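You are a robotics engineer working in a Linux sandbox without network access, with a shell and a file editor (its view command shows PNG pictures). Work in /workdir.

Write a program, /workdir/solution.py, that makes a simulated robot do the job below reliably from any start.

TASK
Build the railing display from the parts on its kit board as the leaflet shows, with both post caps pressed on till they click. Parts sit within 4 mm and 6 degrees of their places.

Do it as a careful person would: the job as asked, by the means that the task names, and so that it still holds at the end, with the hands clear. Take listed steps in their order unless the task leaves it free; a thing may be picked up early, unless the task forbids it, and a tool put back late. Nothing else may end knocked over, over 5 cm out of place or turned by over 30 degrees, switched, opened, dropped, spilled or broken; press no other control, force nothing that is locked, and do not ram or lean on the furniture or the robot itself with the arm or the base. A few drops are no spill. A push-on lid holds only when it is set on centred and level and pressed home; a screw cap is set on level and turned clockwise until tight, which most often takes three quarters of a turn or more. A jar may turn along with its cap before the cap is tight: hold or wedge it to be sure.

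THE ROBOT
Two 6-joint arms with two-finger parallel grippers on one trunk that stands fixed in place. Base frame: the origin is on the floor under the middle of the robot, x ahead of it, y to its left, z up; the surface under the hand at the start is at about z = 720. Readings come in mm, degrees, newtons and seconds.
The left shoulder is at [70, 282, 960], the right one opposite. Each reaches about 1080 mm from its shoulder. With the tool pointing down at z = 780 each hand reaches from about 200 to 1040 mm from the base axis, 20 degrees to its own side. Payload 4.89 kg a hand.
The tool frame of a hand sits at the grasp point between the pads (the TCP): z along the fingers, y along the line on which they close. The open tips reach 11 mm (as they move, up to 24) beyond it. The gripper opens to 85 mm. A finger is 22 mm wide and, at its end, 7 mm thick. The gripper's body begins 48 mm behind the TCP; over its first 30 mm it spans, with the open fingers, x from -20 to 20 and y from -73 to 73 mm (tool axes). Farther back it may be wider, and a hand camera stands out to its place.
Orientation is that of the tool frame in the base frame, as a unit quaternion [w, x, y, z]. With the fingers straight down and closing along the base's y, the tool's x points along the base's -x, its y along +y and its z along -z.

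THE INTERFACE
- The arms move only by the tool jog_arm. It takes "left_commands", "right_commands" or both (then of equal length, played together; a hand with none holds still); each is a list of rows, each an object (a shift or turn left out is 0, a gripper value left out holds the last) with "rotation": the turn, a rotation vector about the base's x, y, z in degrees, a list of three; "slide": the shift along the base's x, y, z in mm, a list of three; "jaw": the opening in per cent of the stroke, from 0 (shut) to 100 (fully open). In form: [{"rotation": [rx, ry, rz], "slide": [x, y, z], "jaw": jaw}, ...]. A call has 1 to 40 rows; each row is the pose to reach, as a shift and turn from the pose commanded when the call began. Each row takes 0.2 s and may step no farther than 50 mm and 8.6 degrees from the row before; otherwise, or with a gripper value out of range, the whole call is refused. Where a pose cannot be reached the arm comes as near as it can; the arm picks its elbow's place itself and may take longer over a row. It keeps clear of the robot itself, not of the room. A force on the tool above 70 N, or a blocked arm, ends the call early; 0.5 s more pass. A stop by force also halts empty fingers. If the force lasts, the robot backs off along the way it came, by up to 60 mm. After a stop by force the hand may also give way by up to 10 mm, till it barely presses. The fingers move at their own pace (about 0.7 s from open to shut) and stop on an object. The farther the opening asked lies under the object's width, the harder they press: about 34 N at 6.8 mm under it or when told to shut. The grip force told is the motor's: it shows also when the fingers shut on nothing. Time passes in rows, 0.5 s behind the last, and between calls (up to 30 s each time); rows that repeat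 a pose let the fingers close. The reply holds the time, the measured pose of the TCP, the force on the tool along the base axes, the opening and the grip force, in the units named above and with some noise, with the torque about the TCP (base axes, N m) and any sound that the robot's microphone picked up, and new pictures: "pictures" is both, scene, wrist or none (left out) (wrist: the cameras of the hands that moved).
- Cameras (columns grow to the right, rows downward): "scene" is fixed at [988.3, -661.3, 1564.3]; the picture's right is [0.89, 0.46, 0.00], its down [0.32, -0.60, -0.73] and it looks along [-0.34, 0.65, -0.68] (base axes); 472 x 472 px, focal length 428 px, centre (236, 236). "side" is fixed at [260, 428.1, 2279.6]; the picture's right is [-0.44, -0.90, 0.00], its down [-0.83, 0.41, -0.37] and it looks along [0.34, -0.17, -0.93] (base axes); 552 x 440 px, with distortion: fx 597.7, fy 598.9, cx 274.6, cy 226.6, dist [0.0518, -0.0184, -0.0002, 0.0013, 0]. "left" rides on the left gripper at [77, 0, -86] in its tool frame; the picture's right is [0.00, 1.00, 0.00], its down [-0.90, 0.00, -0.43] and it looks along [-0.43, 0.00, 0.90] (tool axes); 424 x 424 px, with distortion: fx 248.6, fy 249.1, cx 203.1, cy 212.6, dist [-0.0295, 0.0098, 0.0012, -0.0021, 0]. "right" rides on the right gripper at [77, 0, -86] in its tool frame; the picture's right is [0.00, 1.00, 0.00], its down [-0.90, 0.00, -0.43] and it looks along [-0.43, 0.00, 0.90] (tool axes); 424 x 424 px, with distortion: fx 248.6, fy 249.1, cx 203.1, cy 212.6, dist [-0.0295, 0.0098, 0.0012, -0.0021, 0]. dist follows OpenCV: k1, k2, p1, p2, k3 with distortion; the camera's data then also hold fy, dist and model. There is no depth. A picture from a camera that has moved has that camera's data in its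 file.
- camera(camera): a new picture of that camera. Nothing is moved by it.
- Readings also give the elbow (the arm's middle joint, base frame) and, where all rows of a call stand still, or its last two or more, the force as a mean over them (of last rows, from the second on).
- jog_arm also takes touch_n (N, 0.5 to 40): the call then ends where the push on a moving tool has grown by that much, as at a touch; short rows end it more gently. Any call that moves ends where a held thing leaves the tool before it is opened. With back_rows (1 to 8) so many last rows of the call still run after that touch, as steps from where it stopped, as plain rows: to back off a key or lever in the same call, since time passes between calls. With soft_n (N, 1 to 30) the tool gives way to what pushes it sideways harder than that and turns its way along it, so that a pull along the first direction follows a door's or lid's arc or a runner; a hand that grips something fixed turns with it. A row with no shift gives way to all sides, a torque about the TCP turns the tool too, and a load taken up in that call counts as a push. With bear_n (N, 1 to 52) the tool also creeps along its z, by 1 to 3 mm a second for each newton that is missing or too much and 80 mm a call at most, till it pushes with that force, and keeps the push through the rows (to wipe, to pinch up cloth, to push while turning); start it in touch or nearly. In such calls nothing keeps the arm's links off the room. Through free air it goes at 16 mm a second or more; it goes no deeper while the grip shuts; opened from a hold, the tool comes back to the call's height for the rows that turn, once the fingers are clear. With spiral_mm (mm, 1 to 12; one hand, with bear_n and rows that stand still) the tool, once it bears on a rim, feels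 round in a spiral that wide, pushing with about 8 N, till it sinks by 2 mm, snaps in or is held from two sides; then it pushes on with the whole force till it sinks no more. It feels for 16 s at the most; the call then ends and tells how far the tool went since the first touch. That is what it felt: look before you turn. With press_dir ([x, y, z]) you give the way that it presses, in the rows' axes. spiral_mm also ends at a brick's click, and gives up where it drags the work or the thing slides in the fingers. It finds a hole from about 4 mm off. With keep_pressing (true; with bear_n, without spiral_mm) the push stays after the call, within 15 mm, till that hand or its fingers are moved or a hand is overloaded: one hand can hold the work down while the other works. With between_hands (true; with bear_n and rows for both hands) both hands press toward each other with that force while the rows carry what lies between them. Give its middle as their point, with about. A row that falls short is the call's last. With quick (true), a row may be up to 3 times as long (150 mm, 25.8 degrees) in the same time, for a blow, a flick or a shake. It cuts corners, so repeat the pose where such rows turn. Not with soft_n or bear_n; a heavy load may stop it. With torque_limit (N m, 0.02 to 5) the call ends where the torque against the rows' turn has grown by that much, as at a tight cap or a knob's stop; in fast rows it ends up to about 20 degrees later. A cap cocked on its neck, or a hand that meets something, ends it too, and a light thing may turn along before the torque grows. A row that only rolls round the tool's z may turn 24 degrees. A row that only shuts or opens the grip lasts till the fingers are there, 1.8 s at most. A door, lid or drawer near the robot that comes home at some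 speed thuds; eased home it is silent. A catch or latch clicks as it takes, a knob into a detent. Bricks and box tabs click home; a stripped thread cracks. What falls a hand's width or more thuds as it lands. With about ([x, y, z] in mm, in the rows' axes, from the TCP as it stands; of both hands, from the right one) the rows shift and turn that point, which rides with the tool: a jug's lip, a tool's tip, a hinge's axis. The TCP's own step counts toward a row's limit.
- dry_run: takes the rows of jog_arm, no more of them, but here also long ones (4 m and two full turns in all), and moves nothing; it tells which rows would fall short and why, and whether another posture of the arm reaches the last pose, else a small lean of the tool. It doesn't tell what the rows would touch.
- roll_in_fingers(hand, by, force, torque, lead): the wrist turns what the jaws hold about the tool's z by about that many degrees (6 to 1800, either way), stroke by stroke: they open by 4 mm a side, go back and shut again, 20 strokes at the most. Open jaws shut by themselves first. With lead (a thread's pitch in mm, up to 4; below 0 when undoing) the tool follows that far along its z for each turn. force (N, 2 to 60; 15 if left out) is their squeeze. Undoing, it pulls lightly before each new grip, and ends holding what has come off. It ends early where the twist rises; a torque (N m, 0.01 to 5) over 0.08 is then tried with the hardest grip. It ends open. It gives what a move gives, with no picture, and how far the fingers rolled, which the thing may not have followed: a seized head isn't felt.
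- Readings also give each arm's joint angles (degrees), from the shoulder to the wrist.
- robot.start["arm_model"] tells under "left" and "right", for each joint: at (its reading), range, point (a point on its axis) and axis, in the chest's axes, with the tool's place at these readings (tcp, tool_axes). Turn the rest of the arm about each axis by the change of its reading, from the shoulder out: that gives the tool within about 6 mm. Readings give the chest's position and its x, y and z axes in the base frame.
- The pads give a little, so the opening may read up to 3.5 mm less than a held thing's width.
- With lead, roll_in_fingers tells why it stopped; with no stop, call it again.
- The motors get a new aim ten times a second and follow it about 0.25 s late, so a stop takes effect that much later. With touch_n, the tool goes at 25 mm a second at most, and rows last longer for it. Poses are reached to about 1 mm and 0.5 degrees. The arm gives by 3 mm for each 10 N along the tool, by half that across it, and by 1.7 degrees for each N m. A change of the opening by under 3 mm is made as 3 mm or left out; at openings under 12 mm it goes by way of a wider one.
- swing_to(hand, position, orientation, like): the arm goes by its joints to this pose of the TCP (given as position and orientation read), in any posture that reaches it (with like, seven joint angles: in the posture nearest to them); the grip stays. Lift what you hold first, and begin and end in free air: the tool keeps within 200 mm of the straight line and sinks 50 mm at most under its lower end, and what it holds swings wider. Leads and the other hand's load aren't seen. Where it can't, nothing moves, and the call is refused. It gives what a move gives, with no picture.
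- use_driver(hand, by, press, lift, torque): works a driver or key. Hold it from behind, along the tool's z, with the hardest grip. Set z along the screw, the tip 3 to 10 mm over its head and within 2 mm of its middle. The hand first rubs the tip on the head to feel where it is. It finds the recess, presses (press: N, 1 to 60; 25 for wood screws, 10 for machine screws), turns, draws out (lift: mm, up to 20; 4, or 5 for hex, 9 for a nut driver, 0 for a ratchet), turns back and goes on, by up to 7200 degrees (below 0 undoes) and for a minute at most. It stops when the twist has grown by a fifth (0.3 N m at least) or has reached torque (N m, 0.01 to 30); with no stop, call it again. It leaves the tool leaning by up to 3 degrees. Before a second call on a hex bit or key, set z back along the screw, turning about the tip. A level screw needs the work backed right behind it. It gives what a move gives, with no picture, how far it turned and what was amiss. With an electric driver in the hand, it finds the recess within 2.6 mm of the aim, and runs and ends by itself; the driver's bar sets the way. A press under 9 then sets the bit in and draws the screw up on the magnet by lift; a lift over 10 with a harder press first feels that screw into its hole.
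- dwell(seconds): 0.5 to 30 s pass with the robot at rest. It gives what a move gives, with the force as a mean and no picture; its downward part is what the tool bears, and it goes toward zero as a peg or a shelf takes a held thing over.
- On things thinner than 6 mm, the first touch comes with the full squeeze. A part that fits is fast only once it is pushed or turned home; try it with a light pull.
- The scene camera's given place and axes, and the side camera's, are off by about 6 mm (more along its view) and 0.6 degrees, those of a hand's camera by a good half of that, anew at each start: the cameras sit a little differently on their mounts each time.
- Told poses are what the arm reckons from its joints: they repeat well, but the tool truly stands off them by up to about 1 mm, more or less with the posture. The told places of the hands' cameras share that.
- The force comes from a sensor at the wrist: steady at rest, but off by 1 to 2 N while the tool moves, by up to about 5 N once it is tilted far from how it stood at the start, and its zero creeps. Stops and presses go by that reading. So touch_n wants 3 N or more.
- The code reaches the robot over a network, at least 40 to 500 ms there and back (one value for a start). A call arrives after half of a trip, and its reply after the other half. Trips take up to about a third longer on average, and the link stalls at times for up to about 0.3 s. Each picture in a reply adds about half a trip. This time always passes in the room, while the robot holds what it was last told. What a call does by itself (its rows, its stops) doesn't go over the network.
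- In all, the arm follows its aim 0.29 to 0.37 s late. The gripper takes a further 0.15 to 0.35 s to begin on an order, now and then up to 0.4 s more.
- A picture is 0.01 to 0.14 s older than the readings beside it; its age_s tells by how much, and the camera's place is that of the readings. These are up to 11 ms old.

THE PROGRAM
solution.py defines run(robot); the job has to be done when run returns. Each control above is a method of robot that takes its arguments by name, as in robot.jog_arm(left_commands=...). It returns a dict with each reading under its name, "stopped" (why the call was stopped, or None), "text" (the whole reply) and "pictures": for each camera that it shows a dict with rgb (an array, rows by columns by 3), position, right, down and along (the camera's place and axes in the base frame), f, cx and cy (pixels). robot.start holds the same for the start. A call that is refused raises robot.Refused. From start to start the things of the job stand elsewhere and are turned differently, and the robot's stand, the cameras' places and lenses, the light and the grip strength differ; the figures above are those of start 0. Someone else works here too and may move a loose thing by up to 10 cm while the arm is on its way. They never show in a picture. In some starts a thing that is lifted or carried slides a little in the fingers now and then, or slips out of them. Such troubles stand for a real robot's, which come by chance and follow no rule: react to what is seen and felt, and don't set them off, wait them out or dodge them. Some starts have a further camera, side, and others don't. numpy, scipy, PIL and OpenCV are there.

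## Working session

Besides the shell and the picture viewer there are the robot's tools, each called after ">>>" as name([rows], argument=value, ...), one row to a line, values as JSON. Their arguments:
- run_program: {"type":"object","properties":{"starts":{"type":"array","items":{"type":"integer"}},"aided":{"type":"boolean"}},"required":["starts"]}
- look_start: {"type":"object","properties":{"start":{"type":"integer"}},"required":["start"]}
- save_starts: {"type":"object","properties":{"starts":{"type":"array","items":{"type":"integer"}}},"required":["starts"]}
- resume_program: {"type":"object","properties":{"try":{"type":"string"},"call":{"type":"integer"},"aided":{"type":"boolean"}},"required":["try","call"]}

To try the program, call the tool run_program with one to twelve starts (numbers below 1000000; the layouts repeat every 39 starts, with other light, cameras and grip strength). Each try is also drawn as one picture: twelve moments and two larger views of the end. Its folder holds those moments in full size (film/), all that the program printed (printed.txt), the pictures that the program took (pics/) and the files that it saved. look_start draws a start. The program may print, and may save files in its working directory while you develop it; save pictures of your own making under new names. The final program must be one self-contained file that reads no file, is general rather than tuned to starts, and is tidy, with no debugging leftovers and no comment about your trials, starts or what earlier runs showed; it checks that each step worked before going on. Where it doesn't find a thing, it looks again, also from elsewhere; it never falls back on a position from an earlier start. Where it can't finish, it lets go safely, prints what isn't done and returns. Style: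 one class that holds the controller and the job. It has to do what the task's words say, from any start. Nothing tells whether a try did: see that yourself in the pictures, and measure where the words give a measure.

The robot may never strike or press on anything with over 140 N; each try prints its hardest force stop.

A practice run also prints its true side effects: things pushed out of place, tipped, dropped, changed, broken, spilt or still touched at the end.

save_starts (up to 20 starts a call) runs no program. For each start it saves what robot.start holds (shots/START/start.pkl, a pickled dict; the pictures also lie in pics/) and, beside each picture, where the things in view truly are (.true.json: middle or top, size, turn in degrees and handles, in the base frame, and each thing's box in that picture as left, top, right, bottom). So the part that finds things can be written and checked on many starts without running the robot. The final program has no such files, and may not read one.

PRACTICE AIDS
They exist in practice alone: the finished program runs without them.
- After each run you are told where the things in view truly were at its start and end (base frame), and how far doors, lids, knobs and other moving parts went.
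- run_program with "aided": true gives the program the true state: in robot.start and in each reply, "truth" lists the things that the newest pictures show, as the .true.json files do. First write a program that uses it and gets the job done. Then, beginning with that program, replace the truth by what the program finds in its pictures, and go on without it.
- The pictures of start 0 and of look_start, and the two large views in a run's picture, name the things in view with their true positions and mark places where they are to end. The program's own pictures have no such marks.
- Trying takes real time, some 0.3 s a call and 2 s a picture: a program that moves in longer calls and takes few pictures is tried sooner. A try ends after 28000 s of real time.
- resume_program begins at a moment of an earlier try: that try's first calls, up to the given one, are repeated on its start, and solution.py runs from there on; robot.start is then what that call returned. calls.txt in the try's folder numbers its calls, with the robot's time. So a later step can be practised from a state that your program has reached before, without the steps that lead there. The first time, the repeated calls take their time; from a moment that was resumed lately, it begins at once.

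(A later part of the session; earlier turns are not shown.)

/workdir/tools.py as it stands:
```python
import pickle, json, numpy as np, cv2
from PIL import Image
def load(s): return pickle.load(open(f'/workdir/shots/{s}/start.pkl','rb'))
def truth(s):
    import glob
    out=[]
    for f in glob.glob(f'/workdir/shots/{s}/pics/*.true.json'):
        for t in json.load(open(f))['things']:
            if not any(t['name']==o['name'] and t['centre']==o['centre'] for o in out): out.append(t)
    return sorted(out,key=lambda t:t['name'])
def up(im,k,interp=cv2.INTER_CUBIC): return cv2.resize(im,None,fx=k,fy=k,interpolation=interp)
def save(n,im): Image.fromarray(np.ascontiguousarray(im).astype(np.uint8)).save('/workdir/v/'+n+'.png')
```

>>> run_program(starts=[0], aided=true)

```text
start 0: the program ran to its end; ended at 36 s after 18 calls; force stops 0; side effects: none; picture: runs/003_start0/film.png
truly, at the start (base frame, mm): white trim collar middle [731.0, 506.0, 740.0], turned 125.0 degrees; bracketed post sleeve middle [879.0, -242.0, 841.0], turned 166.0 degrees; white trim collar middle [747.0, 663.0, 740.0], turned -27.0 degrees; bracketed post sleeve middle [748.0, -362.0, 830.0], turned 52.0 degrees; white rail support middle [897.0, 724.0, 742.0], turned 157.0 degrees; white bottom rail middle [628.0, 504.0, 746.0], turned -96.0 degrees; silver guide rail middle [663.0, 183.0, 742.0], turned -90.0 degrees; black baluster middle [758.0, -93.0, 804.0], turned -90.0 degrees; black baluster middle [758.0, -140.0, 804.0], turned -90.0 degrees; black baluster middle [758.0, -187.0, 804.0], turned -90.0 degrees; black baluster middle [758.0, -234.0, 804.0], turned -90.0 degrees; black baluster middle [758.0, -281.0, 804.0], turned -90.0 degrees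; cedar hand rail middle [668.0, -137.0, 744.0], turned -90.0 degrees; black post cap middle [884.0, 460.0, 748.0], turned -85.0 degrees; black post cap middle [868.0, 568.0, 748.0], turned -85.0 degrees; railing display base middle [813.0, 183.0, 800.0], turned -90.0 degrees
truly, at the end (base frame, mm): white trim collar middle [731.0, 506.0, 740.0], turned 125.0 degrees; bracketed post sleeve middle [879.0, -242.0, 841.0], turned 166.0 degrees; white trim collar middle [747.0, 663.0, 740.0], turned -27.0 degrees; bracketed post sleeve middle [748.0, -362.0, 830.0], turned 52.0 degrees; white rail support middle [897.0, 724.0, 742.0], turned 157.0 degrees; white bottom rail middle [628.0, 504.0, 746.0], turned -96.0 degrees; silver guide rail middle [663.0, 183.0, 742.0], turned -90.0 degrees; black baluster middle [758.0, -93.0, 804.0], turned -90.0 degrees; black baluster middle [758.0, -140.0, 804.0], turned -90.0 degrees; black baluster middle [758.0, -187.0, 804.0], turned -90.0 degrees; black baluster middle [758.0, -234.0, 804.0], turned -90.0 degrees; black baluster middle [758.0, -281.0, 804.0], turned -90.0 degrees; cedar hand rail middle [668.0, -137.0, 744.0], turned -90.0 degrees; black post cap middle [884.0, 460.0, 748.0], turned -85.0 degrees; black post cap middle [868.0, 568.0, 748.0], turned -85.0 degrees; railing display base middle [813.0, 183.0, 800.0], turned -90.0 degrees
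90.0, 13.7]
right_elbow: [250.0, -367.0, 1336.1]
right joints allow a turn about the tool's z of: [160.0, -180.0]
chest position: [-0.1, 0.1, 960.0]
chest axes: [[1.0, -0.0001, 0.0], [0.0001, 1.0, 0.0], [0.0, 0.0, 1.0]]
t: 31.9
left_position: [599.5, 329.8, 1050.1]
left_orientation: [-0.001, -0.001, 1.0, 0.003]
left_force: [0.1, -0.7, -0.4]
left_torque: [0.09, 0.05, -0.04]
left_grip_width: 85.2
left_grasp_force: 0.1
left_joint angles: [-4.5, 6.7, 0.0, 96.6, 103.2, 90.3, -4.5]
left_elbow: [110.0, 417.0, 1382.1]
right_position: [649.5, -139.9, 1029.9]
right_orientation: [-0.002, -0.003, 1.0, -0.002]
right_force: [0.2, -0.2, 0.0]
right_torque: [0.04, 0.0, 0.0]
right_grip_width: 85.2
right_grasp_force: 0.0
right_joint angles: [13.6, 21.6, 0.0, 80.6, 102.0, 90.1, 13.2]
right_elbow: [210.0, -376.0, 1354.9]
right joints allow a turn about the tool's z of: [160.0, -180.0]
chest position: [-0.1, 0.1, 960.0]
chest axes: [[1.0, 0.0, 0.0], [0.0, 1.0, 0.0], [0.0, 0.0, 1.0]]
t: 34.0
left_position: [599.6, 329.8, 1050.1]
left_orientation: [-0.001, -0.001, 1.0, 0.003]
left_force: [0.2, -0.7, -0.2]
left_torque: [0.1, 0.03, -0.04]
left_grip_width: 85.2
left_grasp_force: 0.1
left_joint angles: [-4.5, 6.7, 0.0, 96.6, 103.2, 90.3, -4.5]
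left_elbow: [110.0, 417.0, 1382.1]
right_position: [850.2, -240.6, 1029.2]
right_orientation: [-0.003, 0.001, 1.0, 0.004]
right_force: [0.3, 0.2, 0.3]
right_torque: [-0.01, 0.02, 0.0]
right_grip_width: 85.2
right_grasp_force: 0.0
right_joint angles: [3.1, 46.4, 0.0, 40.8, 87.0, 89.5, 3.2]
right_elbow: [366.8, -395.9, 1253.0]
right joints allow a turn about the tool's z of: [170.0, -170.0]
chest position: [-0.0, 0.1, 960.0]
chest axes: [[1.0, 0.0, -0.0001], [0.0, 1.0, 0.0], [0.0001, 0.0, 1.0]]
t: 35.6
left_position: [599.4, 329.6, 1050.2]
left_orientation: [-0.001, -0.001, 1.0, 0.003]
left_force: [0.3, -0.3, -0.4]
left_torque: [0.06, 0.06, -0.01]
left_grip_width: 85.2
left_grasp_force: 0.1
left_joint angles: [-4.5, 6.7, 0.0, 96.5, 103.1, 90.3, -4.5]
left_elbow: [110.0, 417.0, 1382.1]
right_position: [759.9, -239.8, 980.7]
right_orientation: [0.176, 0.0, 0.984, 0.0]
right_force: [0.6, 1.6, -0.1]
right_torque: [-0.24, 0.07, -0.12]
right_grip_width: 85.2
right_grasp_force: 0.0
right_joint angles: [4.3, 25.3, 0.0, 90.6, 136.1, 91.5, 4.0]
right_elbow: [240.0, -400.0, 1343.9]
right joints allow a turn about the tool's z of: [170.0, -180.0]
chest position: [-0.3, 0.1, 960.0]
chest axes: [[1.0, -0.0001, 0.0001], [0.0001, 1.0, 0.0], [-0.0001, 0.0, 1.0]]
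```

```bash
cd /workdir && ls runs/003_start0 runs/003_start0/* | head -70; cat runs/003_start0/calls.txt | cut -c1-200 | head; python3 -c "
from tools import *
S=pickle.load(open('runs/003_start0/shots.pkl','rb'))
for i,p in enumerate(S): save('a%d'%i,up(p['rgb'],3))
save('a_all',np.vstack([np.hstack([p['rgb'] for p in S[j:j+4]]) for j in (5,9,14)]))
"
```

```text
runs/003_start0/calls.txt
runs/003_start0/film.png
runs/003_start0/printed.txt
runs/003_start0/shots.pkl
runs/003_start0/solution.py

runs/003_start0:
calls.txt
film
film.png
pics
printed.txt
shots.pkl
solution.py

runs/003_start0/film:
00_0s.png
01_8s.png
02_8s.png
03_13s.png
04_18s.png
05_18s.png
06_24s.png
07_24s.png
08_30s.png
09_36s.png
10_36s.png
11_36s.png

runs/003_start0/pics:
000_left.json
000_left.png
000_right.json
000_right.png
000_scene.json
000_scene.png
000_side.json
000_side.png
001_left.json
001_left.png
002_left.json
002_left.png
003_left.json
003_left.png
005_left.json
005_left.png
006_left.json
006_left.png
007_left.json
007_left.png
009_left.json
009_left.png
010_left.json
010_left.png
011_left.json
011_left.png
013_left.json
013_left.png
014_left.json
014_left.png
015_left.json
015_left.png
017_left.json
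017_left.png
018_right.json
018_right.png
019_right.json
019_right.png
021_right.json
021_right.png
1 2.4 s jog_arm
2 4.9 s jog_arm
3 7.6 s jog_arm
4 9.4 s jog_arm
5 11.2 s jog_arm
6 12.9 s jog_arm
7 14.2 s jog_arm
8 16.1 s jog_arm
9 18.1 s jog_arm
10 20.6 s jog_arm
```

View /workdir/v/a0.png

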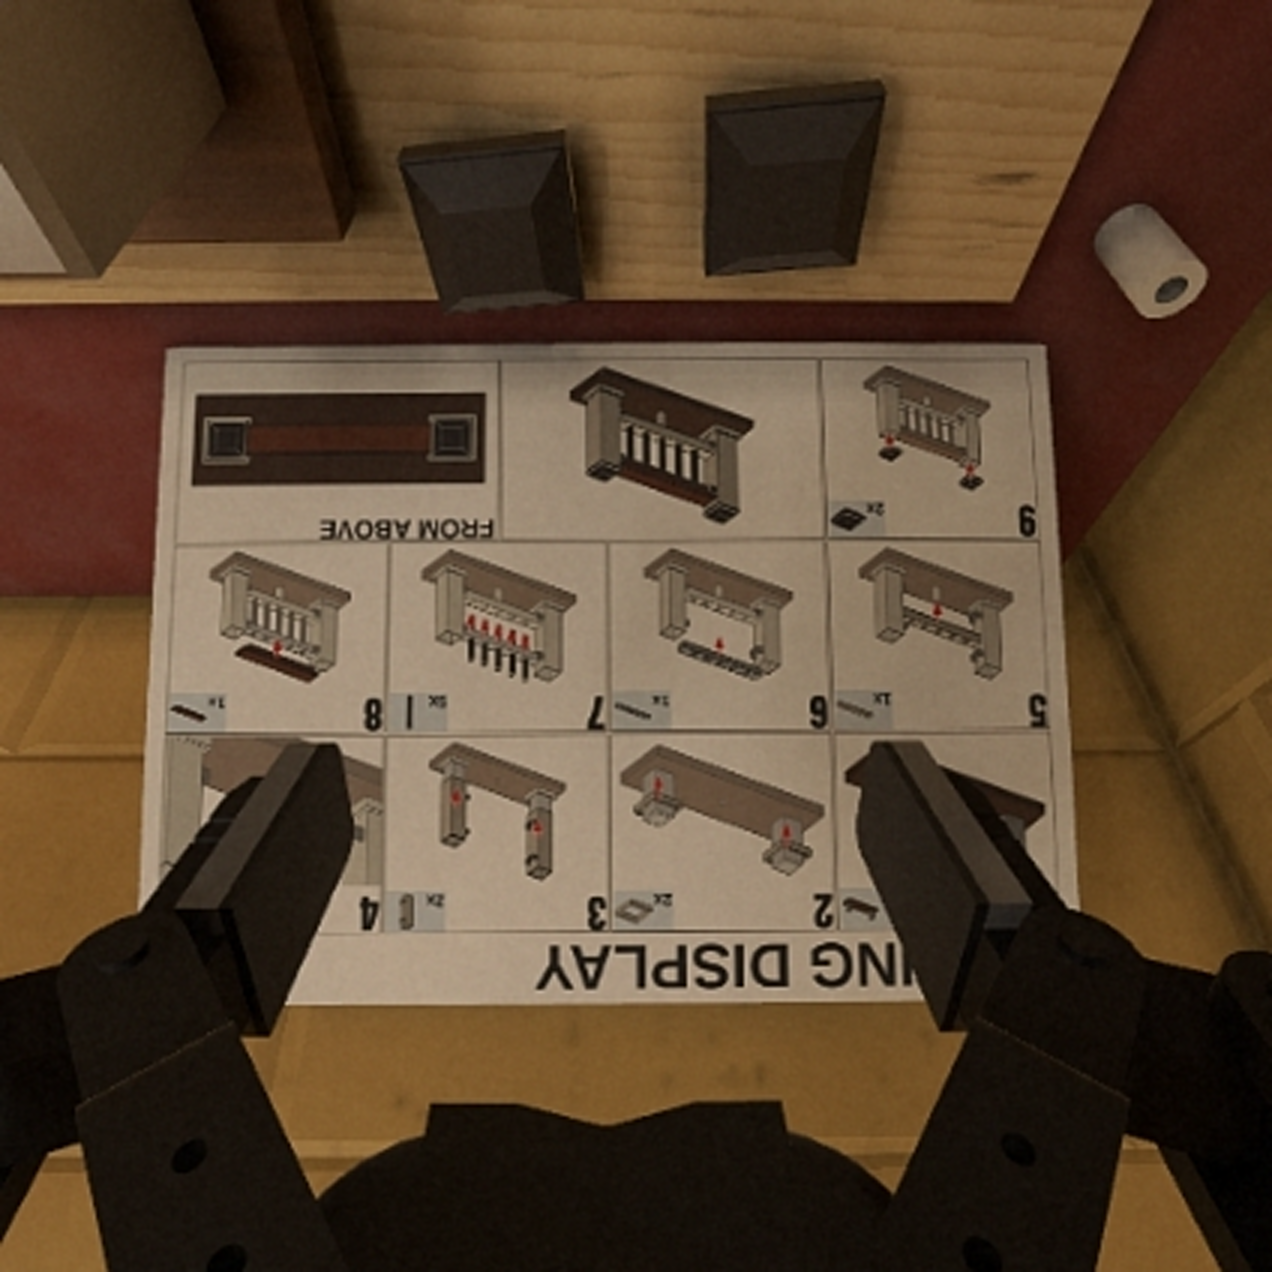

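```bash
cd /workdir && python3 -c "
from tools import *
S=pickle.load(open('runs/003_start0/shots.pkl','rb'))
save('leaf',np.hstack([up(np.clip(S[i]['rgb'][::-1,::-1]*1.4,0,255).astype(np.uint8)[60:,:],2.3) for i in (3,4)]))
"
```

```text
(no output)
```

View /workdir/v/leaf.png

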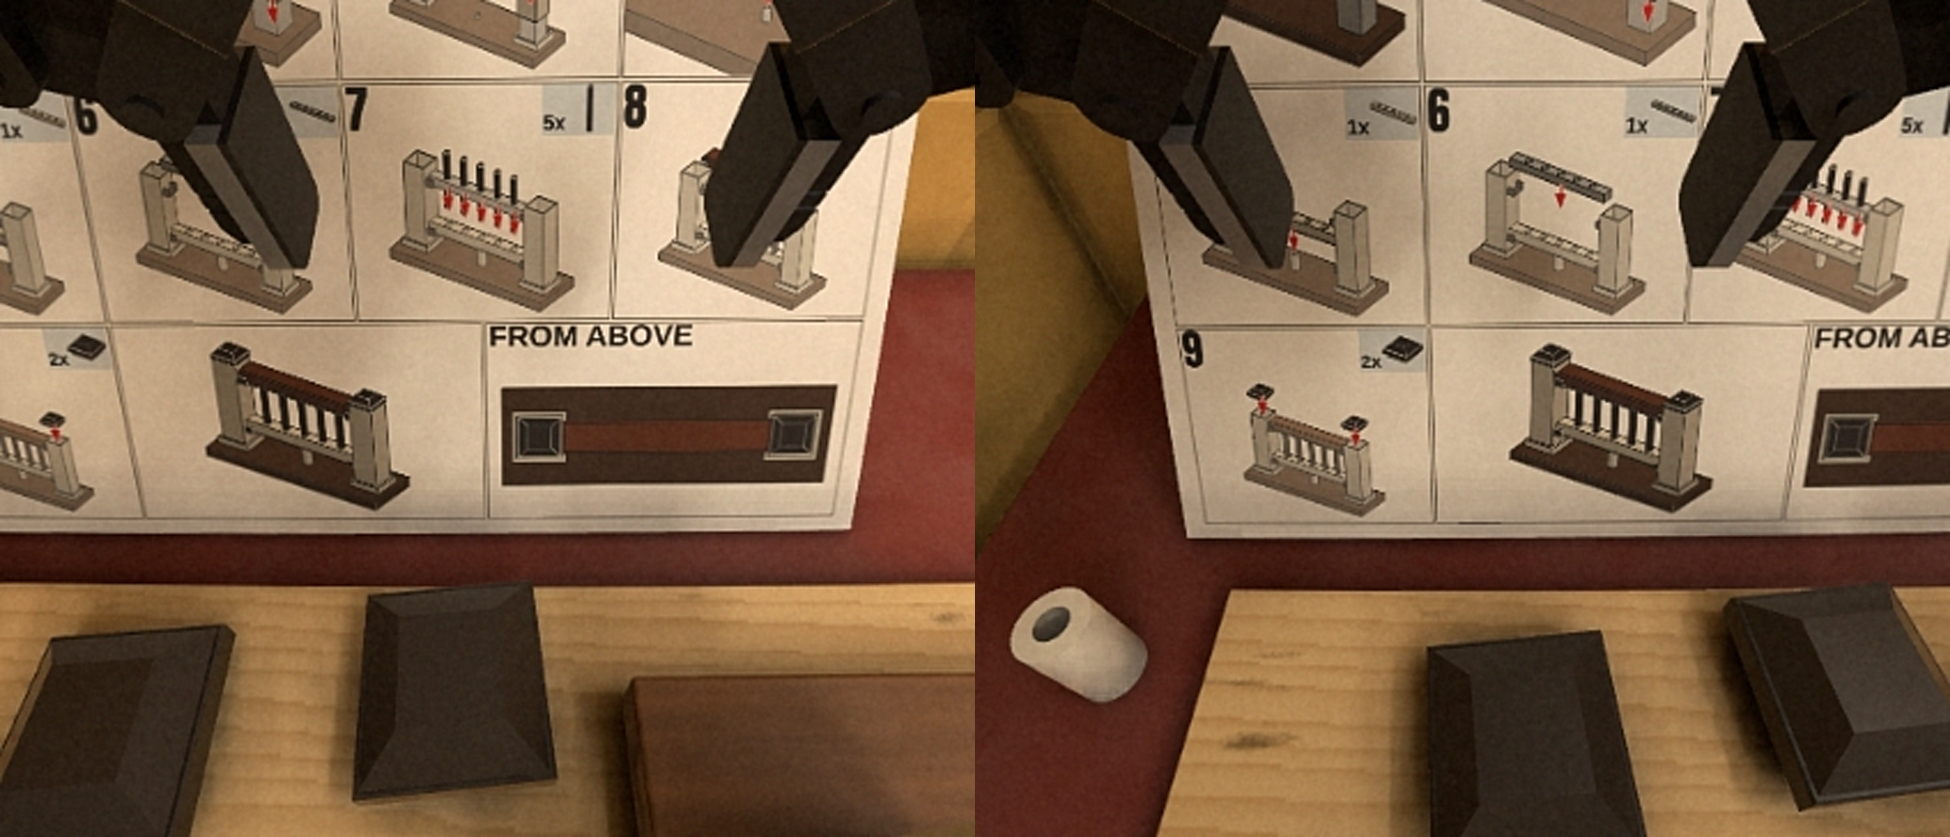

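View /workdir/v/a_all.png

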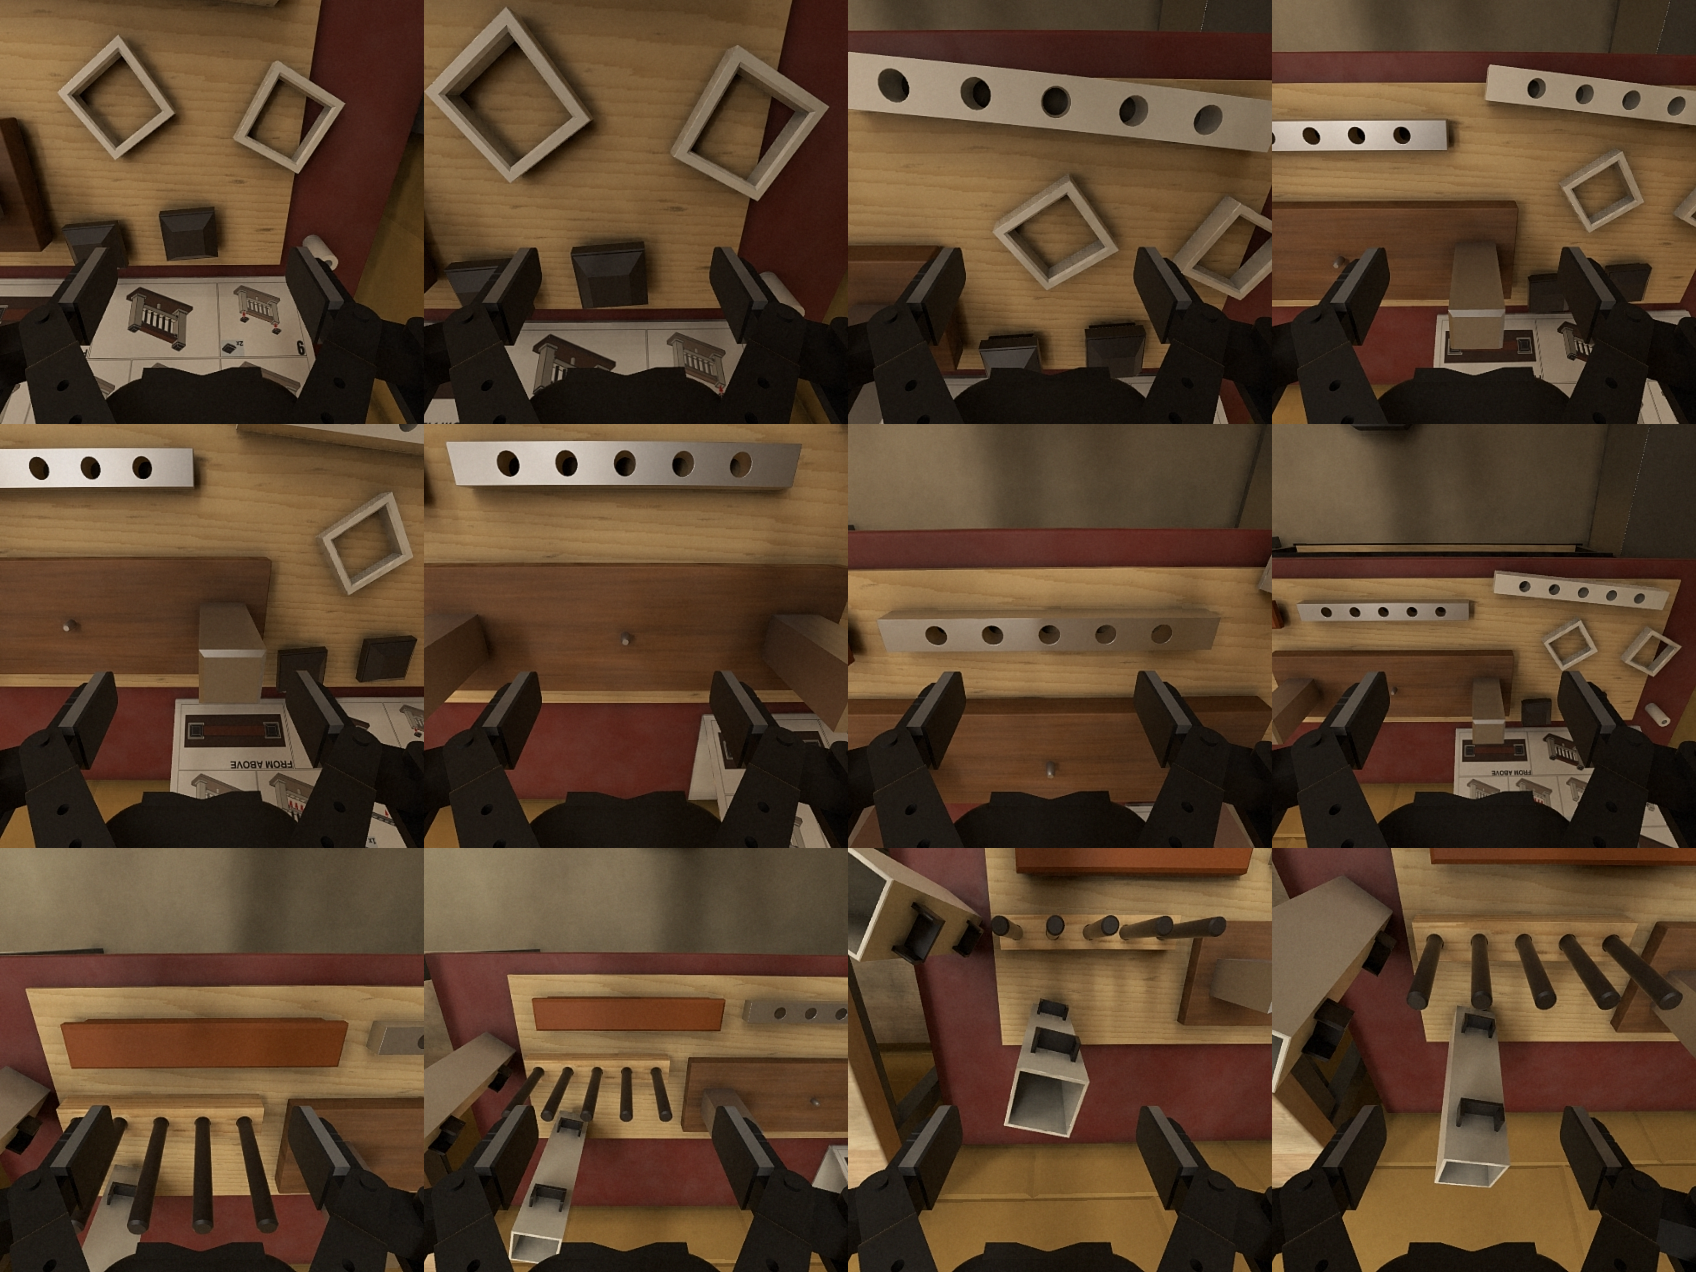

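```bash
cd /workdir && mkdir -p dev && cat > dev/kin.py <<'EOF'
import numpy as np
from scipy.spatial.transform import Rotation
DOWN=np.diag([-1.,1,-1])
def rot(axis,deg):
    a=np.radians(np.asarray(deg,float)); c,s=np.cos(a),np.sin(a)
    i='xyz'.index(axis); j,k=(i+1)%3,(i+2)%3
    M=np.zeros(a.shape+(3,3)); M[...,i,i]=1; M[...,j,j]=c; M[...,k,k]=c; M[...,j,k]=-s; M[...,k,j]=s
    return M
def pose(p=(0,0,0),R=np.eye(3)):
    p=np.asarray(p,float); R=np.asarray(R,float)
    T=np.zeros(np.broadcast_shapes(p.shape[:-1],R.shape[:-2])+(4,4)); T[...,:3,:3]=R; T[...,:3,3]=p; T[...,3,3]=1
    return T
MIR=np.diag([1.,-1,1,1])
B=np.array([60.,-420,960])
A2,A3,D4,D5,D6=425,392,134.,100,242
def fk(hand,q):
    q=np.asarray(q,float); q1,q2,q4,q5,q6,q7=np.moveaxis(q,-1,0)
    ph=q2+q4-q5; r=np.radians
    w=np.stack([A2*np.sin(r(q2))+A3*np.sin(r(q2+q4))+D5*np.cos(r(ph)),D4+0*q1,A2*np.cos(r(q2))+A3*np.cos(r(q2+q4))-D5*np.sin(r(ph))],-1)
    Rz=rot('z',q1); R=Rz@rot('y',ph)@rot('x',90-q6)@DOWN@rot('z',q7)
    T=pose(B+(Rz@w[...,None])[...,0]+D6*R[...,2],R)
    return MIR@T@MIR if hand=='left' else T
def ik(hand,T):
    if hand=='left': T=MIR@T@MIR
    R=T[...,:3,:3]; w=T[...,:3,3]-D6*R[...,2]-B
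    r=np.hypot(w[...,0],w[...,1]); q1=np.degrees(np.arctan2(w[...,1],w[...,0])-np.arcsin(np.clip(D4/r,0,1)))
    M=rot('z',-q1)@R@DOWN
    b=np.arcsin(np.clip(-M[...,1,2],-1,1)); ph=np.arctan2(M[...,0,2],M[...,2,2]); c=np.arctan2(M[...,1,0],M[...,1,1])
    u=np.sqrt(np.maximum(r*r-D4*D4,0))-D5*np.cos(ph); z=w[...,2]+D5*np.sin(ph)
    L=np.hypot(u,z); q4=np.arccos(np.clip((L*L-A2*A2-A3*A3)/(2*A2*A3),-1,1))
    q2=np.arctan2(u,z)-np.arctan2(A3*np.sin(q4),A2+A3*np.cos(q4))
    d=np.degrees
    return np.stack([q1,d(q2),d(q4),d(q2+q4-ph),90-d(b),-d(c)],-1),A2+A3-L
def read(st,hand):
    q=st[hand+'_orientation']; return pose(st[hand+'_position'],Rotation.from_quat([q[1],q[2],q[3],q[0]]).as_matrix())
EOF
python3 -c "
import sys; sys.path.insert(0,'dev')
from kin import *; from tools import *
np.set_printoptions(precision=1,suppress=True,linewidth=150)
for i in (0,1,12,25):
  s=load(i)
  for h in ('left','right'):
    q=np.delete(s[h+'_joint angles'],2); print(q,ik(h,read(s,h))[0]-q,fk(h,q)[:3,3]-s[h+'_position'])
# reach slack
for name,h,ys,z in (('collar->Rpost','left',(13,113),890),('cap->Rpost','left',(13,113),1030),('cap->Lpost','left',(353,453),1030),('slv->Rpost','right',(13,113),1085),('slv->Lpost','left',(353,453),1085),('bal R mid','right',(183,283),1060),('bal R far','right',(277,377),1060),('bal L near','left',(89,189),1060),('bal L pick','left',(-281,-93),900),('hand L pick','left',(-137,-250),760),('hand R place','right',(183,283),1000)):
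  for x in ((813,863,913) if 'pick' not in name else (670,758,808)):
    print(name,x,[[int(ik(h,pose((x,y,z),rot('y',-p)@DOWN))[1]) for p in (0,15,30,45,60,90)] for y in ys])
"; grep -h "turn about" runs/003_start0/printed.txt | head -3
```

```text
[ -4.4   7.6  93.9 101.5  90.   -4.4] [ 0.1 -0.  -0.  -0.   0.   0.1] [ 0.1  0.8 -0.3]
[11.  10.8 83.8 94.6 90.1 10.6] [ 0.  -0.   0.   0.1  0.   0.1] [-0.2  0.1 -0.1]
[-2.   9.4 86.8 96.3 90.1 -2. ] [-0.  -0.   0.1  0.1  0.  -0. ] [-0.  -0.1  0.3]
[-41.2 -17.3 107.5  90.2  90.  -41.2] [-0.  -0.  -0.  -0.   0.  -0.1] [ 0.3 -0.  -0.2]
[-21.    3.9  98.9 102.7  90.  -21. ] [ 0.1  0.1 -0.1 -0.  -0.1  0.1] [-0.7  0.5  0.2]
[-39.2 -15.7 119.6 103.9  90.  -39.2] [-0.1 -0.1  0.1 -0.   0.  -0.1] [0.6 0.  0.2]
[ -8.3  13.9  86.3 100.2  90.   -8.4] [-0.   0.  -0.   0.   0.   0.1] [-0.2 -0.2  0.1]
[  0.6  21.6  84.1 105.7  90.    0.6] [-0.  -0.   0.  -0.   0.   0.1] [ 0.1  0.4 -0.1]
collar->Rpost 813 [[52, 109, 159, 192, 204, 155], [94, 155, 207, 244, 258, 211]]
collar->Rpost 863 [[8, 66, 116, 150, 162, 116], [48, 109, 162, 198, 212, 168]]
collar->Rpost 913 [[-36, 22, 72, 106, 119, 75], [2, 63, 115, 152, 167, 125]]
cap->Rpost 813 [[8, 69, 125, 169, 196, 176], [48, 112, 171, 219, 249, 235]]
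cap->Rpost 863 [[-32, 28, 84, 128, 154, 136], [5, 69, 128, 175, 204, 190]]
cap->Rpost 913 [[-74, -13, 42, 86, 112, 94], [-38, 25, 84, 131, 159, 145]]
cap->Lpost 813 [[101, 170, 235, 289, 325, 318], [103, 172, 237, 292, 329, 321]]
cap->Lpost 863 [[55, 124, 188, 240, 275, 267], [57, 126, 190, 244, 279, 270]]
cap->Lpost 913 [[9, 77, 140, 192, 225, 216], [11, 79, 143, 195, 228, 219]]
slv->Rpost 813 [[-25, 34, 91, 138, 169, 160], [-74, -18, 34, 78, 105, 90]]
slv->Rpost 863 [[-65, -4, 52, 99, 129, 120], [-112, -55, -1, 41, 69, 54]]
slv->Rpost 913 [[-106, -44, 12, 58, 88, 79], [-152, -93, -39, 3, 30, 16]]
slv->Lpost 813 [[75, 144, 211, 269, 310, 318], [77, 146, 213, 272, 314, 322]]
slv->Lpost 863 [[31, 100, 166, 222, 261, 267], [33, 102, 168, 225, 265, 270]]
slv->Lpost 913 [[-13, 55, 120, 175, 212, 216], [-11, 57, 122, 177, 216, 219]]
bal R mid 813 [[-104, -50, 0, 39, 62, 38], [-165, -115, -69, -32, -11, -41]]
bal R mid 863 [[-141, -86, -35, 4, 27, 4], [-200, -149, -102, -64, -43, -72]]
bal R mid 913 [[-179, -123, -72, -32, -9, -30], [-237, -184, -136, -98, -77, -104]]
bal R far 813 [[-161, -111, -64, -27, -6, -36], [-228, -181, -138, -103, -84, -120]]
bal R far 863 [[-197, -145, -98, -60, -39, -67], [-262, -213, -169, -134, -115, -148]]
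bal R far 913 [[-233, -180, -132, -94, -73, -100], [-296, -246, -201, -166, -146, -178]]
bal L near 813 [[27, 91, 150, 199, 231, 223], [59, 125, 188, 240, 275, 272]]
bal L near 863 [[-14, 49, 108, 156, 187, 179], [15, 82, 144, 195, 229, 225]]
bal L near 913 [[-57, 6, 65, 113, 143, 135], [-28, 37, 99, 149, 182, 177]]
bal L pick 670 [[-22, 20, 57, 82, 88, 20], [107, 158, 202, 231, 240, 179]]
bal L pick 758 [[-81, -35, 3, 29, 37, -23], [39, 92, 138, 169, 178, 125]]
bal L pick 808 [[-117, -69, -29, -2, 5, -51], [0, 53, 99, 131, 141, 91]]
hand L pick 670 [[100, 145, 178, 193, 186, 97], [19, 60, 90, 104, 97, 6]]
hand L pick 758 [[32, 80, 115, 133, 128, 48], [-42, 1, 33, 50, 45, -36]]
hand L pick 808 [[-6, 41, 78, 97, 94, 18], [-79, -34, 0, 17, 13, -64]]
hand R place 813 [[-83, -30, 17, 53, 71, 35], [-146, -97, -52, -19, -3, -43]]
hand R place 863 [[-121, -67, -19, 17, 35, 2], [-182, -131, -86, -52, -36, -74]]
hand R place 913 [[-160, -105, -56, -19, -1, -33], [-219, -167, -121, -87, -70, -106]]
left joints allow a turn about the tool's z of: [160.0, -190.0]
left joints allow a turn about the tool's z of: [160.0, -180.0]
left joints allow a turn about the tool's z of: [150.0, -190.0]
```

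```bash
cd /workdir && cat > dev/ctl.py <<'EOF'
import numpy as np, pickle, time
from kin import *
class Dev:
    def __init__(s,robot):
        s.r=robot; s.st=robot.start; s.shots={}
    def T(s,h): return read(s.st,h)
    def rows(s,h,Ts):
        T0=s.T(h)
        return [dict(slide=[float(v) for v in T[:3,3]-T0[:3,3]],rotation=[float(v) for v in Rotation.from_matrix(T[:3,:3]@T0[:3,:3].T).as_rotvec(degrees=True)]) for T in Ts]
    def jog(s,h,Ts,**k):
        for i in range(0,len(Ts),40):
            s.st=s.r.jog_arm(**{h+'_commands':s.rows(h,Ts[i:i+40])},**k)
            if s.st['stopped']: print('STOP',s.st['stopped']); break
    def go(s,h,T,**k):
        q0=np.delete(s.st[h+'_joint angles'],2); q1,sl=ik(h,T)
        if sl<0: print('unreachable',T[:3,3],sl); return False
        n=2
        while True:
            Ts=fk(h,q0+(q1-q0)*np.linspace(0,1,n+1)[:,None])
            if np.linalg.norm(np.diff(Ts[:,:3,3],axis=0),axis=1).max()<40 and np.degrees(Rotation.from_matrix(Ts[1:,:3,:3]@Ts[:-1,:3,:3].transpose(0,2,1)).magnitude()).max()<7.5: break
            n+=1
        s.jog(h,list(Ts[1:])+[T],**k); return True
    def line(s,h,T,step=40,**k):
        T0=s.T(h); rv=Rotation.from_matrix(T[:3,:3]@T0[:3,:3].T).as_rotvec(); d=T[:3,3]-T0[:3,3]
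        n=int(max(np.linalg.norm(d)/step,np.degrees(np.linalg.norm(rv))/7.5))+1
        s.jog(h,[pose(T0[:3,3]+d*f,Rotation.from_rotvec(rv*f).as_matrix()@T0[:3,:3]) for f in np.arange(1,n+1)/n],**k)
    def shift(s,h,d,**k):
        T=s.T(h); T[:3,3]+=d; s.line(h,T,**k)
    def jaw(s,h,w):
        s.st=s.r.jog_arm(**{h+'_commands':[dict(jaw=w/0.85)]}); print('jaw',w,s.st[h+'_grip_width'],s.st[h+'_grasp_force'])
    def snap(s,h,name):
        s.st=s.r.camera(camera=h); p=dict(s.st['pictures'][h]); p['tool']={k:s.T(k) for k in('left','right')}; p['w']={k:s.st[k+'_grip_width'] for k in('left','right')};p['hand']=h; p['truth']=s.st.get('truth')
        s.shots[name]=p; pickle.dump(s.shots,open('shots.pkl','wb'))
    def look(s,h,target,dist,az,pitch,name,up=12):
        R=rot('z',az)@rot('y',-pitch)@DOWN
        ray=R@rot('y',-25.5+up)@[0,0,1]
        if s.go(h,pose(np.array(target)-dist*ray-R@[77,0,-86],R)): s.snap(h,name)
def tp(p,az=0,pitch=0,roll=0): return pose(p,rot('z',az)@rot('y',-pitch)@DOWN@rot('z',roll))
EOF
cat > solution.py <<'EOF'
import sys; sys.path.insert(0,'/workdir/dev')
from ctl import *
def run(robot):
    d=Dev(robot); t0=time.time()
    # gripper silhouettes
    d.go('right',tp([600,-60,950],90))
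    d.look('left',[600,-60,1030],330,-90,70,'g_front')
    d.jaw('right',56); d.snap('left','g_front56')
    d.jaw('right',16); d.snap('left','g_front16')
    d.jaw('right',85)
    d.go('right',tp([600,-60,950],0)); d.snap('left','g_side')
    d.go('right',tp([600,-60,950],-90)); d.snap('left','g_back')
    d.go('left',tp([600,330,1050]))
    for w in (74,56,48,30,16,0): d.jaw('left',w); d.snap('left','self%d'%w)
    d.jaw('left',85)
    d.go('right',tp([600,-180,1050],0))
    d.look('right',[879,-242,900],220,-14,40,'slv1')
    d.look('right',[879,-242,920],200,15,30,'slv2')
    d.look('right',[879,-242,930],200,-14,0,'slv3')
    d.look('right',[758,-187,870],200,0,40,'bal1')
    d.look('right',[758,-140,870],200,30,10,'bal2')
    d.go('right',tp([600,-180,1050],0))
    d.look('left',[813,353,860],190,0,50,'post1')
    d.look('left',[813,353,860],190,-30,20,'post2')
    d.look('left',[813,353,860],190,30,0,'post3')
    d.look('left',[813,183,760],190,0,40,'pin1')
    d.look('left',[813,183,760],190,-20,0,'pin2')
    d.look('left',[813,183,760],420,0,0,'base1')
    d.look('left',[813,183,760],420,0,30,'base2')
    d.look('left',[813,23,760],350,-30,30,'base3')
    d.look('left',[663,183,750],200,0,30,'guide1')
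    d.look('left',[663,183,750],200,0,-10,'guide2')
    d.look('left',[628,504,760],200,0,30,'bot1')
    d.look('left',[628,504,760],200,0,-10,'bot2')
    d.look('left',[731,506,750],170,0,30,'col1')
    d.look('left',[731,506,750],170,30,0,'col2')
    d.look('left',[868,568,750],180,0,50,'cap1')
    d.look('left',[868,568,750],180,20,10,'cap2')
    d.look('left',[897,724,750],180,20,45,'sup1')
    d.look('left',[897,724,750],180,20,10,'sup2')
    # pick a cap, show it
    d.go('left',tp([868,568,850],5)); d.line('left',tp([868,568,765],5)); d.jaw('left',0); d.line('left',tp([868,568,900],5))
    d.snap('left','cap_held')
    d.go('left',tp([680,100,1000],-60,80)); d.look('right',d.T('left')[:3,3],190,60,60,'cap_u1')
    d.look('right',d.T('left')[:3,3],190,20,50,'cap_u2')
    d.go('right',tp([600,-180,1050],0)); d.go('left',tp([868,568,900],5)); d.line('left',tp([868,568,765],5)); d.jaw('left',85); d.line('left',tp([868,568,900],5))
    # pick the hand rail, show it
    d.go('left',tp([600,330,1050]))
    d.go('right',tp([668,-137,960],90)); d.jaw('right',70); d.line('right',tp([668,-137,762],90)); d.jaw('right',0); d.line('right',tp([668,-137,1000],90)); d.snap('right','hand_held')
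    d.go('right',tp([660,-37,1050],60,80)); d.look('left',d.T('right')[:3,3],220,-60,70,'hand_u1'); d.look('left',d.T('right')[:3,3],220,-90,80,'hand_u2')
    d.go('left',tp([600,330,1050]))
    d.go('right',tp([668,-137,1000],90));d.line('right',tp([668,-137,762],90)); d.jaw('right',70); d.line('right',tp([668,-137,1000],90))
    d.go('right',tp([758,-140,950],0)); d.jaw('right',35); d.line('right',tp([758,-140,872],0)); d.jaw('right',0); d.line('right',tp([758,-140,1050],0)); d.snap('right','bal_held')
    d.go('right',tp([660,0,1050],0)); d.look('left',[660,0,950],180,-90,70,'bal_u1')
    print(time.time()-t0)
EOF
```

```text
(no output)
```

>>> run_program(starts=[0])

```text
start 0: the program crashed; ended at 8 s after 3 calls; force stops 0; side effects: none; picture: runs/004_start0/film.png
truly, at the start (base frame, mm): white trim collar middle [731.0, 506.0, 740.0], turned 125.0 degrees; bracketed post sleeve middle [879.0, -242.0, 841.0], turned 166.0 degrees; white trim collar middle [747.0, 663.0, 740.0], turned -27.0 degrees; bracketed post sleeve middle [748.0, -362.0, 830.0], turned 52.0 degrees; white rail support middle [897.0, 724.0, 742.0], turned 157.0 degrees; white bottom rail middle [628.0, 504.0, 746.0], turned -96.0 degrees; silver guide rail middle [663.0, 183.0, 742.0], turned -90.0 degrees; black baluster middle [758.0, -93.0, 804.0], turned -90.0 degrees; black baluster middle [758.0, -140.0, 804.0], turned -90.0 degrees; black baluster middle [758.0, -187.0, 804.0], turned -90.0 degrees; black baluster middle [758.0, -234.0, 804.0], turned -90.0 degrees; black baluster middle [758.0, -281.0, 804.0], turned -90.0 degrees; cedar hand rail middle [668.0, -137.0, 744.0], turned -90.0 degrees; black post cap middle [884.0, 460.0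, 748.0], turned -85.0 degrees; black post cap middle [868.0, 568.0, 748.0], turned -85.0 degrees; railing display base middle [813.0, 183.0, 800.0], turned -90.0 degrees
truly, at the end (base frame, mm): white trim collar middle [731.0, 506.0, 740.0], turned 125.0 degrees; bracketed post sleeve middle [879.0, -242.0, 841.0], turned 166.0 degrees; white trim collar middle [747.0, 663.0, 740.0], turned -27.0 degrees; bracketed post sleeve middle [748.0, -362.0, 830.0], turned 52.0 degrees; white rail support middle [897.0, 724.0, 742.0], turned 157.0 degrees; white bottom rail middle [628.0, 504.0, 746.0], turned -96.0 degrees; silver guide rail middle [663.0, 183.0, 742.0], turned -90.0 degrees; black baluster middle [758.0, -93.0, 804.0], turned -90.0 degrees; black baluster middle [758.0, -140.0, 804.0], turned -90.0 degrees; black baluster middle [758.0, -187.0, 804.0], turned -90.0 degrees; black baluster middle [758.0, -234.0, 804.0], turned -90.0 degrees; black baluster middle [758.0, -281.0, 804.0], turned -90.0 degrees; cedar hand rail middle [668.0, -137.0, 744.0], turned -90.0 degrees; black post cap middle [884.0, 460.0, 748.0], turned -85.0 degrees; black post cap middle [868.0, 568.0, 748.0], turned -85.0 degrees; railing kit board middle [768.0, 183.0, 740.0], turned -90.0 degrees
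Traceback (most recent call last):
  File "solution.py", line 7, in run
    d.look('left',[600,-60,1030],330,-90,70,'g_front')
    ~~~~~~^^^^^^^^^^^^^^^^^^^^^^^^^^^^^^^^^^^^^^^^^^^^
  File "/workdir/dev/ctl.py", line 37, in look
    if s.go(h,pose(np.array(target)-dist*ray-R@[77,0,-86],R)): s.snap(h,name)
                                                               ~~~~~~^^^^^^^^
  File "/workdir/dev/ctl.py", line 32, in snap
    s.st=s.r.camera(camera=h); p=dict(s.st['pictures'][h]); p['tool']={k:s.T(k) for k in('left','right')}; p['w']={k:s.st[k+'_grip_width'] for k in('left','right')};p['hand']=h; p['truth']=s.st.get('truth')
                                                                         ~~~^^^
  File "/workdir/dev/ctl.py", line 6, in T
    def T(s,h): return read(s.st,h)
                       ~~~~^^^^^^^^
  File "/workdir/dev/kin.py", line 35, in read
    q=st[hand+'_orientation']; return pose(st[hand+'_position'],Rotation.from_quat([q[1],q[2],q[3],q[0]]).as_matrix())
      ~~^^^^^^^^^^^^^^^^^^^^^
KeyError: 'left_orientation'
```

```bash
cd /workdir && python3 - <<'EOF'
s=open('dev/ctl.py').read()
s=s.replace("s.st=s.r.camera(camera=h); p=dict(s.st['pictures'][h]);","rep=s.r.camera(camera=h); p=dict(rep['pictures'][h]);").replace("p['truth']=s.st.get('truth')","p['truth']=rep.get('truth')")
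open('dev/ctl.py','w').write(s)
EOF
```

```text
(no output)
```

>>> run_program(starts=[0], aided=true)

```text
start 0: the program ran to its end; ended at 194 s after 113 calls; force stops 0; side effects: railing baluster2 is still touched; picture: runs/005_start0/film.png
truly, at the start (base frame, mm): white trim collar middle [731.0, 506.0, 740.0], turned 125.0 degrees; bracketed post sleeve middle [879.0, -242.0, 841.0], turned 166.0 degrees; white trim collar middle [747.0, 663.0, 740.0], turned -27.0 degrees; bracketed post sleeve middle [748.0, -362.0, 830.0], turned 52.0 degrees; white rail support middle [897.0, 724.0, 742.0], turned 157.0 degrees; white bottom rail middle [628.0, 504.0, 746.0], turned -96.0 degrees; silver guide rail middle [663.0, 183.0, 742.0], turned -90.0 degrees; black baluster middle [758.0, -93.0, 804.0], turned -90.0 degrees; black baluster middle [758.0, -140.0, 804.0], turned -90.0 degrees; black baluster middle [758.0, -187.0, 804.0], turned -90.0 degrees; black baluster middle [758.0, -234.0, 804.0], turned -90.0 degrees; black baluster middle [758.0, -281.0, 804.0], turned -90.0 degrees; cedar hand rail middle [668.0, -137.0, 744.0], turned -90.0 degrees; black post cap middle [884.0, 460.0, 748.0], turned -85.0 degrees; black post cap middle [868.0, 568.0, 748.0], turned -85.0 degrees; railing display base middle [813.0, 183.0, 800.0], turned -90.0 degrees
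truly, at the end (base frame, mm): white trim collar middle [731.0, 506.0, 740.0], turned 125.0 degrees; bracketed post sleeve middle [879.0, -242.0, 841.0], turned 166.0 degrees; white trim collar middle [747.0, 663.0, 740.0], turned -27.0 degrees; bracketed post sleeve middle [748.0, -362.0, 830.0], turned 52.0 degrees; white rail support middle [897.0, 724.0, 742.0], turned 157.0 degrees; white bottom rail middle [628.0, 504.0, 746.0], turned -96.0 degrees; silver guide rail middle [663.0, 183.0, 742.0], turned -90.0 degrees; black baluster middle [758.0, -93.0, 804.0], turned -90.0 degrees; black baluster middle [660.0, 0.0, 981.0], turned -90.0 degrees; black baluster middle [758.0, -187.0, 804.0], turned -90.0 degrees; black baluster middle [758.0, -234.0, 804.0], turned -90.0 degrees; black baluster middle [758.0, -281.0, 804.0], turned -90.0 degrees; cedar hand rail middle [669.0, -137.0, 744.0], turned -90.0 degrees; black post cap middle [884.0, 460.0, 748.0], turned -85.0 degrees; black post cap middle [868.0, 568.0, 748.0], turned -85.0 degrees; railing display base middle [813.0, 183.0, 800.0], turned -90.0 degrees
jaw 56 56.5 0.0
jaw 16 16.5 0.1
jaw 85 85.2 0.1
jaw 74 74.5 0.1
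jaw 56 56.5 0.1
jaw 48 48.5 0.1
jaw 30 30.5 0.0
jaw 16 16.5 0.0
jaw 0 0.0 24.3
jaw 85 84.8 0.1
unreachable [ 908.41056315 -249.33287697 1038.47398408] -3.1716607746025147
STOP stopped in row 5 (left hand): the arm was blocked (forearm on something outside); the commanded pose is now the measured one
jaw 0 60.0 33.8
jaw 85 84.8 0.1
jaw 70 70.5 0.1
jaw 0 48.0 33.5
jaw 70 70.5 0.2
jaw 35 35.2 0.1
jaw 0 16.0 34.0
78.4642584323883
```

```bash
cd /workdir && cat >> tools.py <<'EOF'
def bright(im,g=0.6): return (255*(im/255.)**g).astype(np.uint8)
def sheet(n,S,names,k=1.5,cols=3,g=0.7,crop=None):
    ims=[]
    for a in names:
        im=S[a]['rgb']
        if crop: im=im[crop[1]:crop[3],crop[0]:crop[2]]
        im=np.ascontiguousarray(up(bright(im,g),k)); cv2.putText(im,str(a),(5,20),0,0.7,(0,255,0),2); ims.append(im)
    while len(ims)%cols: ims.append(ims[0]*0)
    save(n,np.vstack([np.hstack(ims[j:j+cols]) for j in range(0,len(ims),cols)]))
EOF
python3 -c "
from tools import *
S=pickle.load(open('runs/005_start0/shots.pkl','rb')); print(list(S))
sheet('x1',S,['g_front','g_front16','g_side','g_back','self56','self16'])
sheet('x2',S,['slv1','slv2','post1','post2','pin1','col1'],k=2.4,crop=(80,20,340,280))
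sheet('x3',S,['cap_u1','cap_u2','hand_u1','hand_u2','bal_u1','sup2'],k=2.4,crop=(80,20,340,280),g=0.5)
"
```

```text
['g_front', 'g_front56', 'g_front16', 'g_side', 'g_back', 'self74', 'self56', 'self48', 'self30', 'self16', 'self0', 'slv1', 'slv2', 'bal1', 'bal2', 'post1', 'post2', 'post3', 'pin1', 'pin2', 'base1', 'base2', 'base3', 'guide1', 'guide2', 'bot1', 'bot2', 'col1', 'col2', 'cap1', 'cap2', 'sup1', 'sup2', 'cap_held', 'cap_u1', 'cap_u2', 'hand_held', 'hand_u1', 'hand_u2', 'bal_held', 'bal_u1']
```

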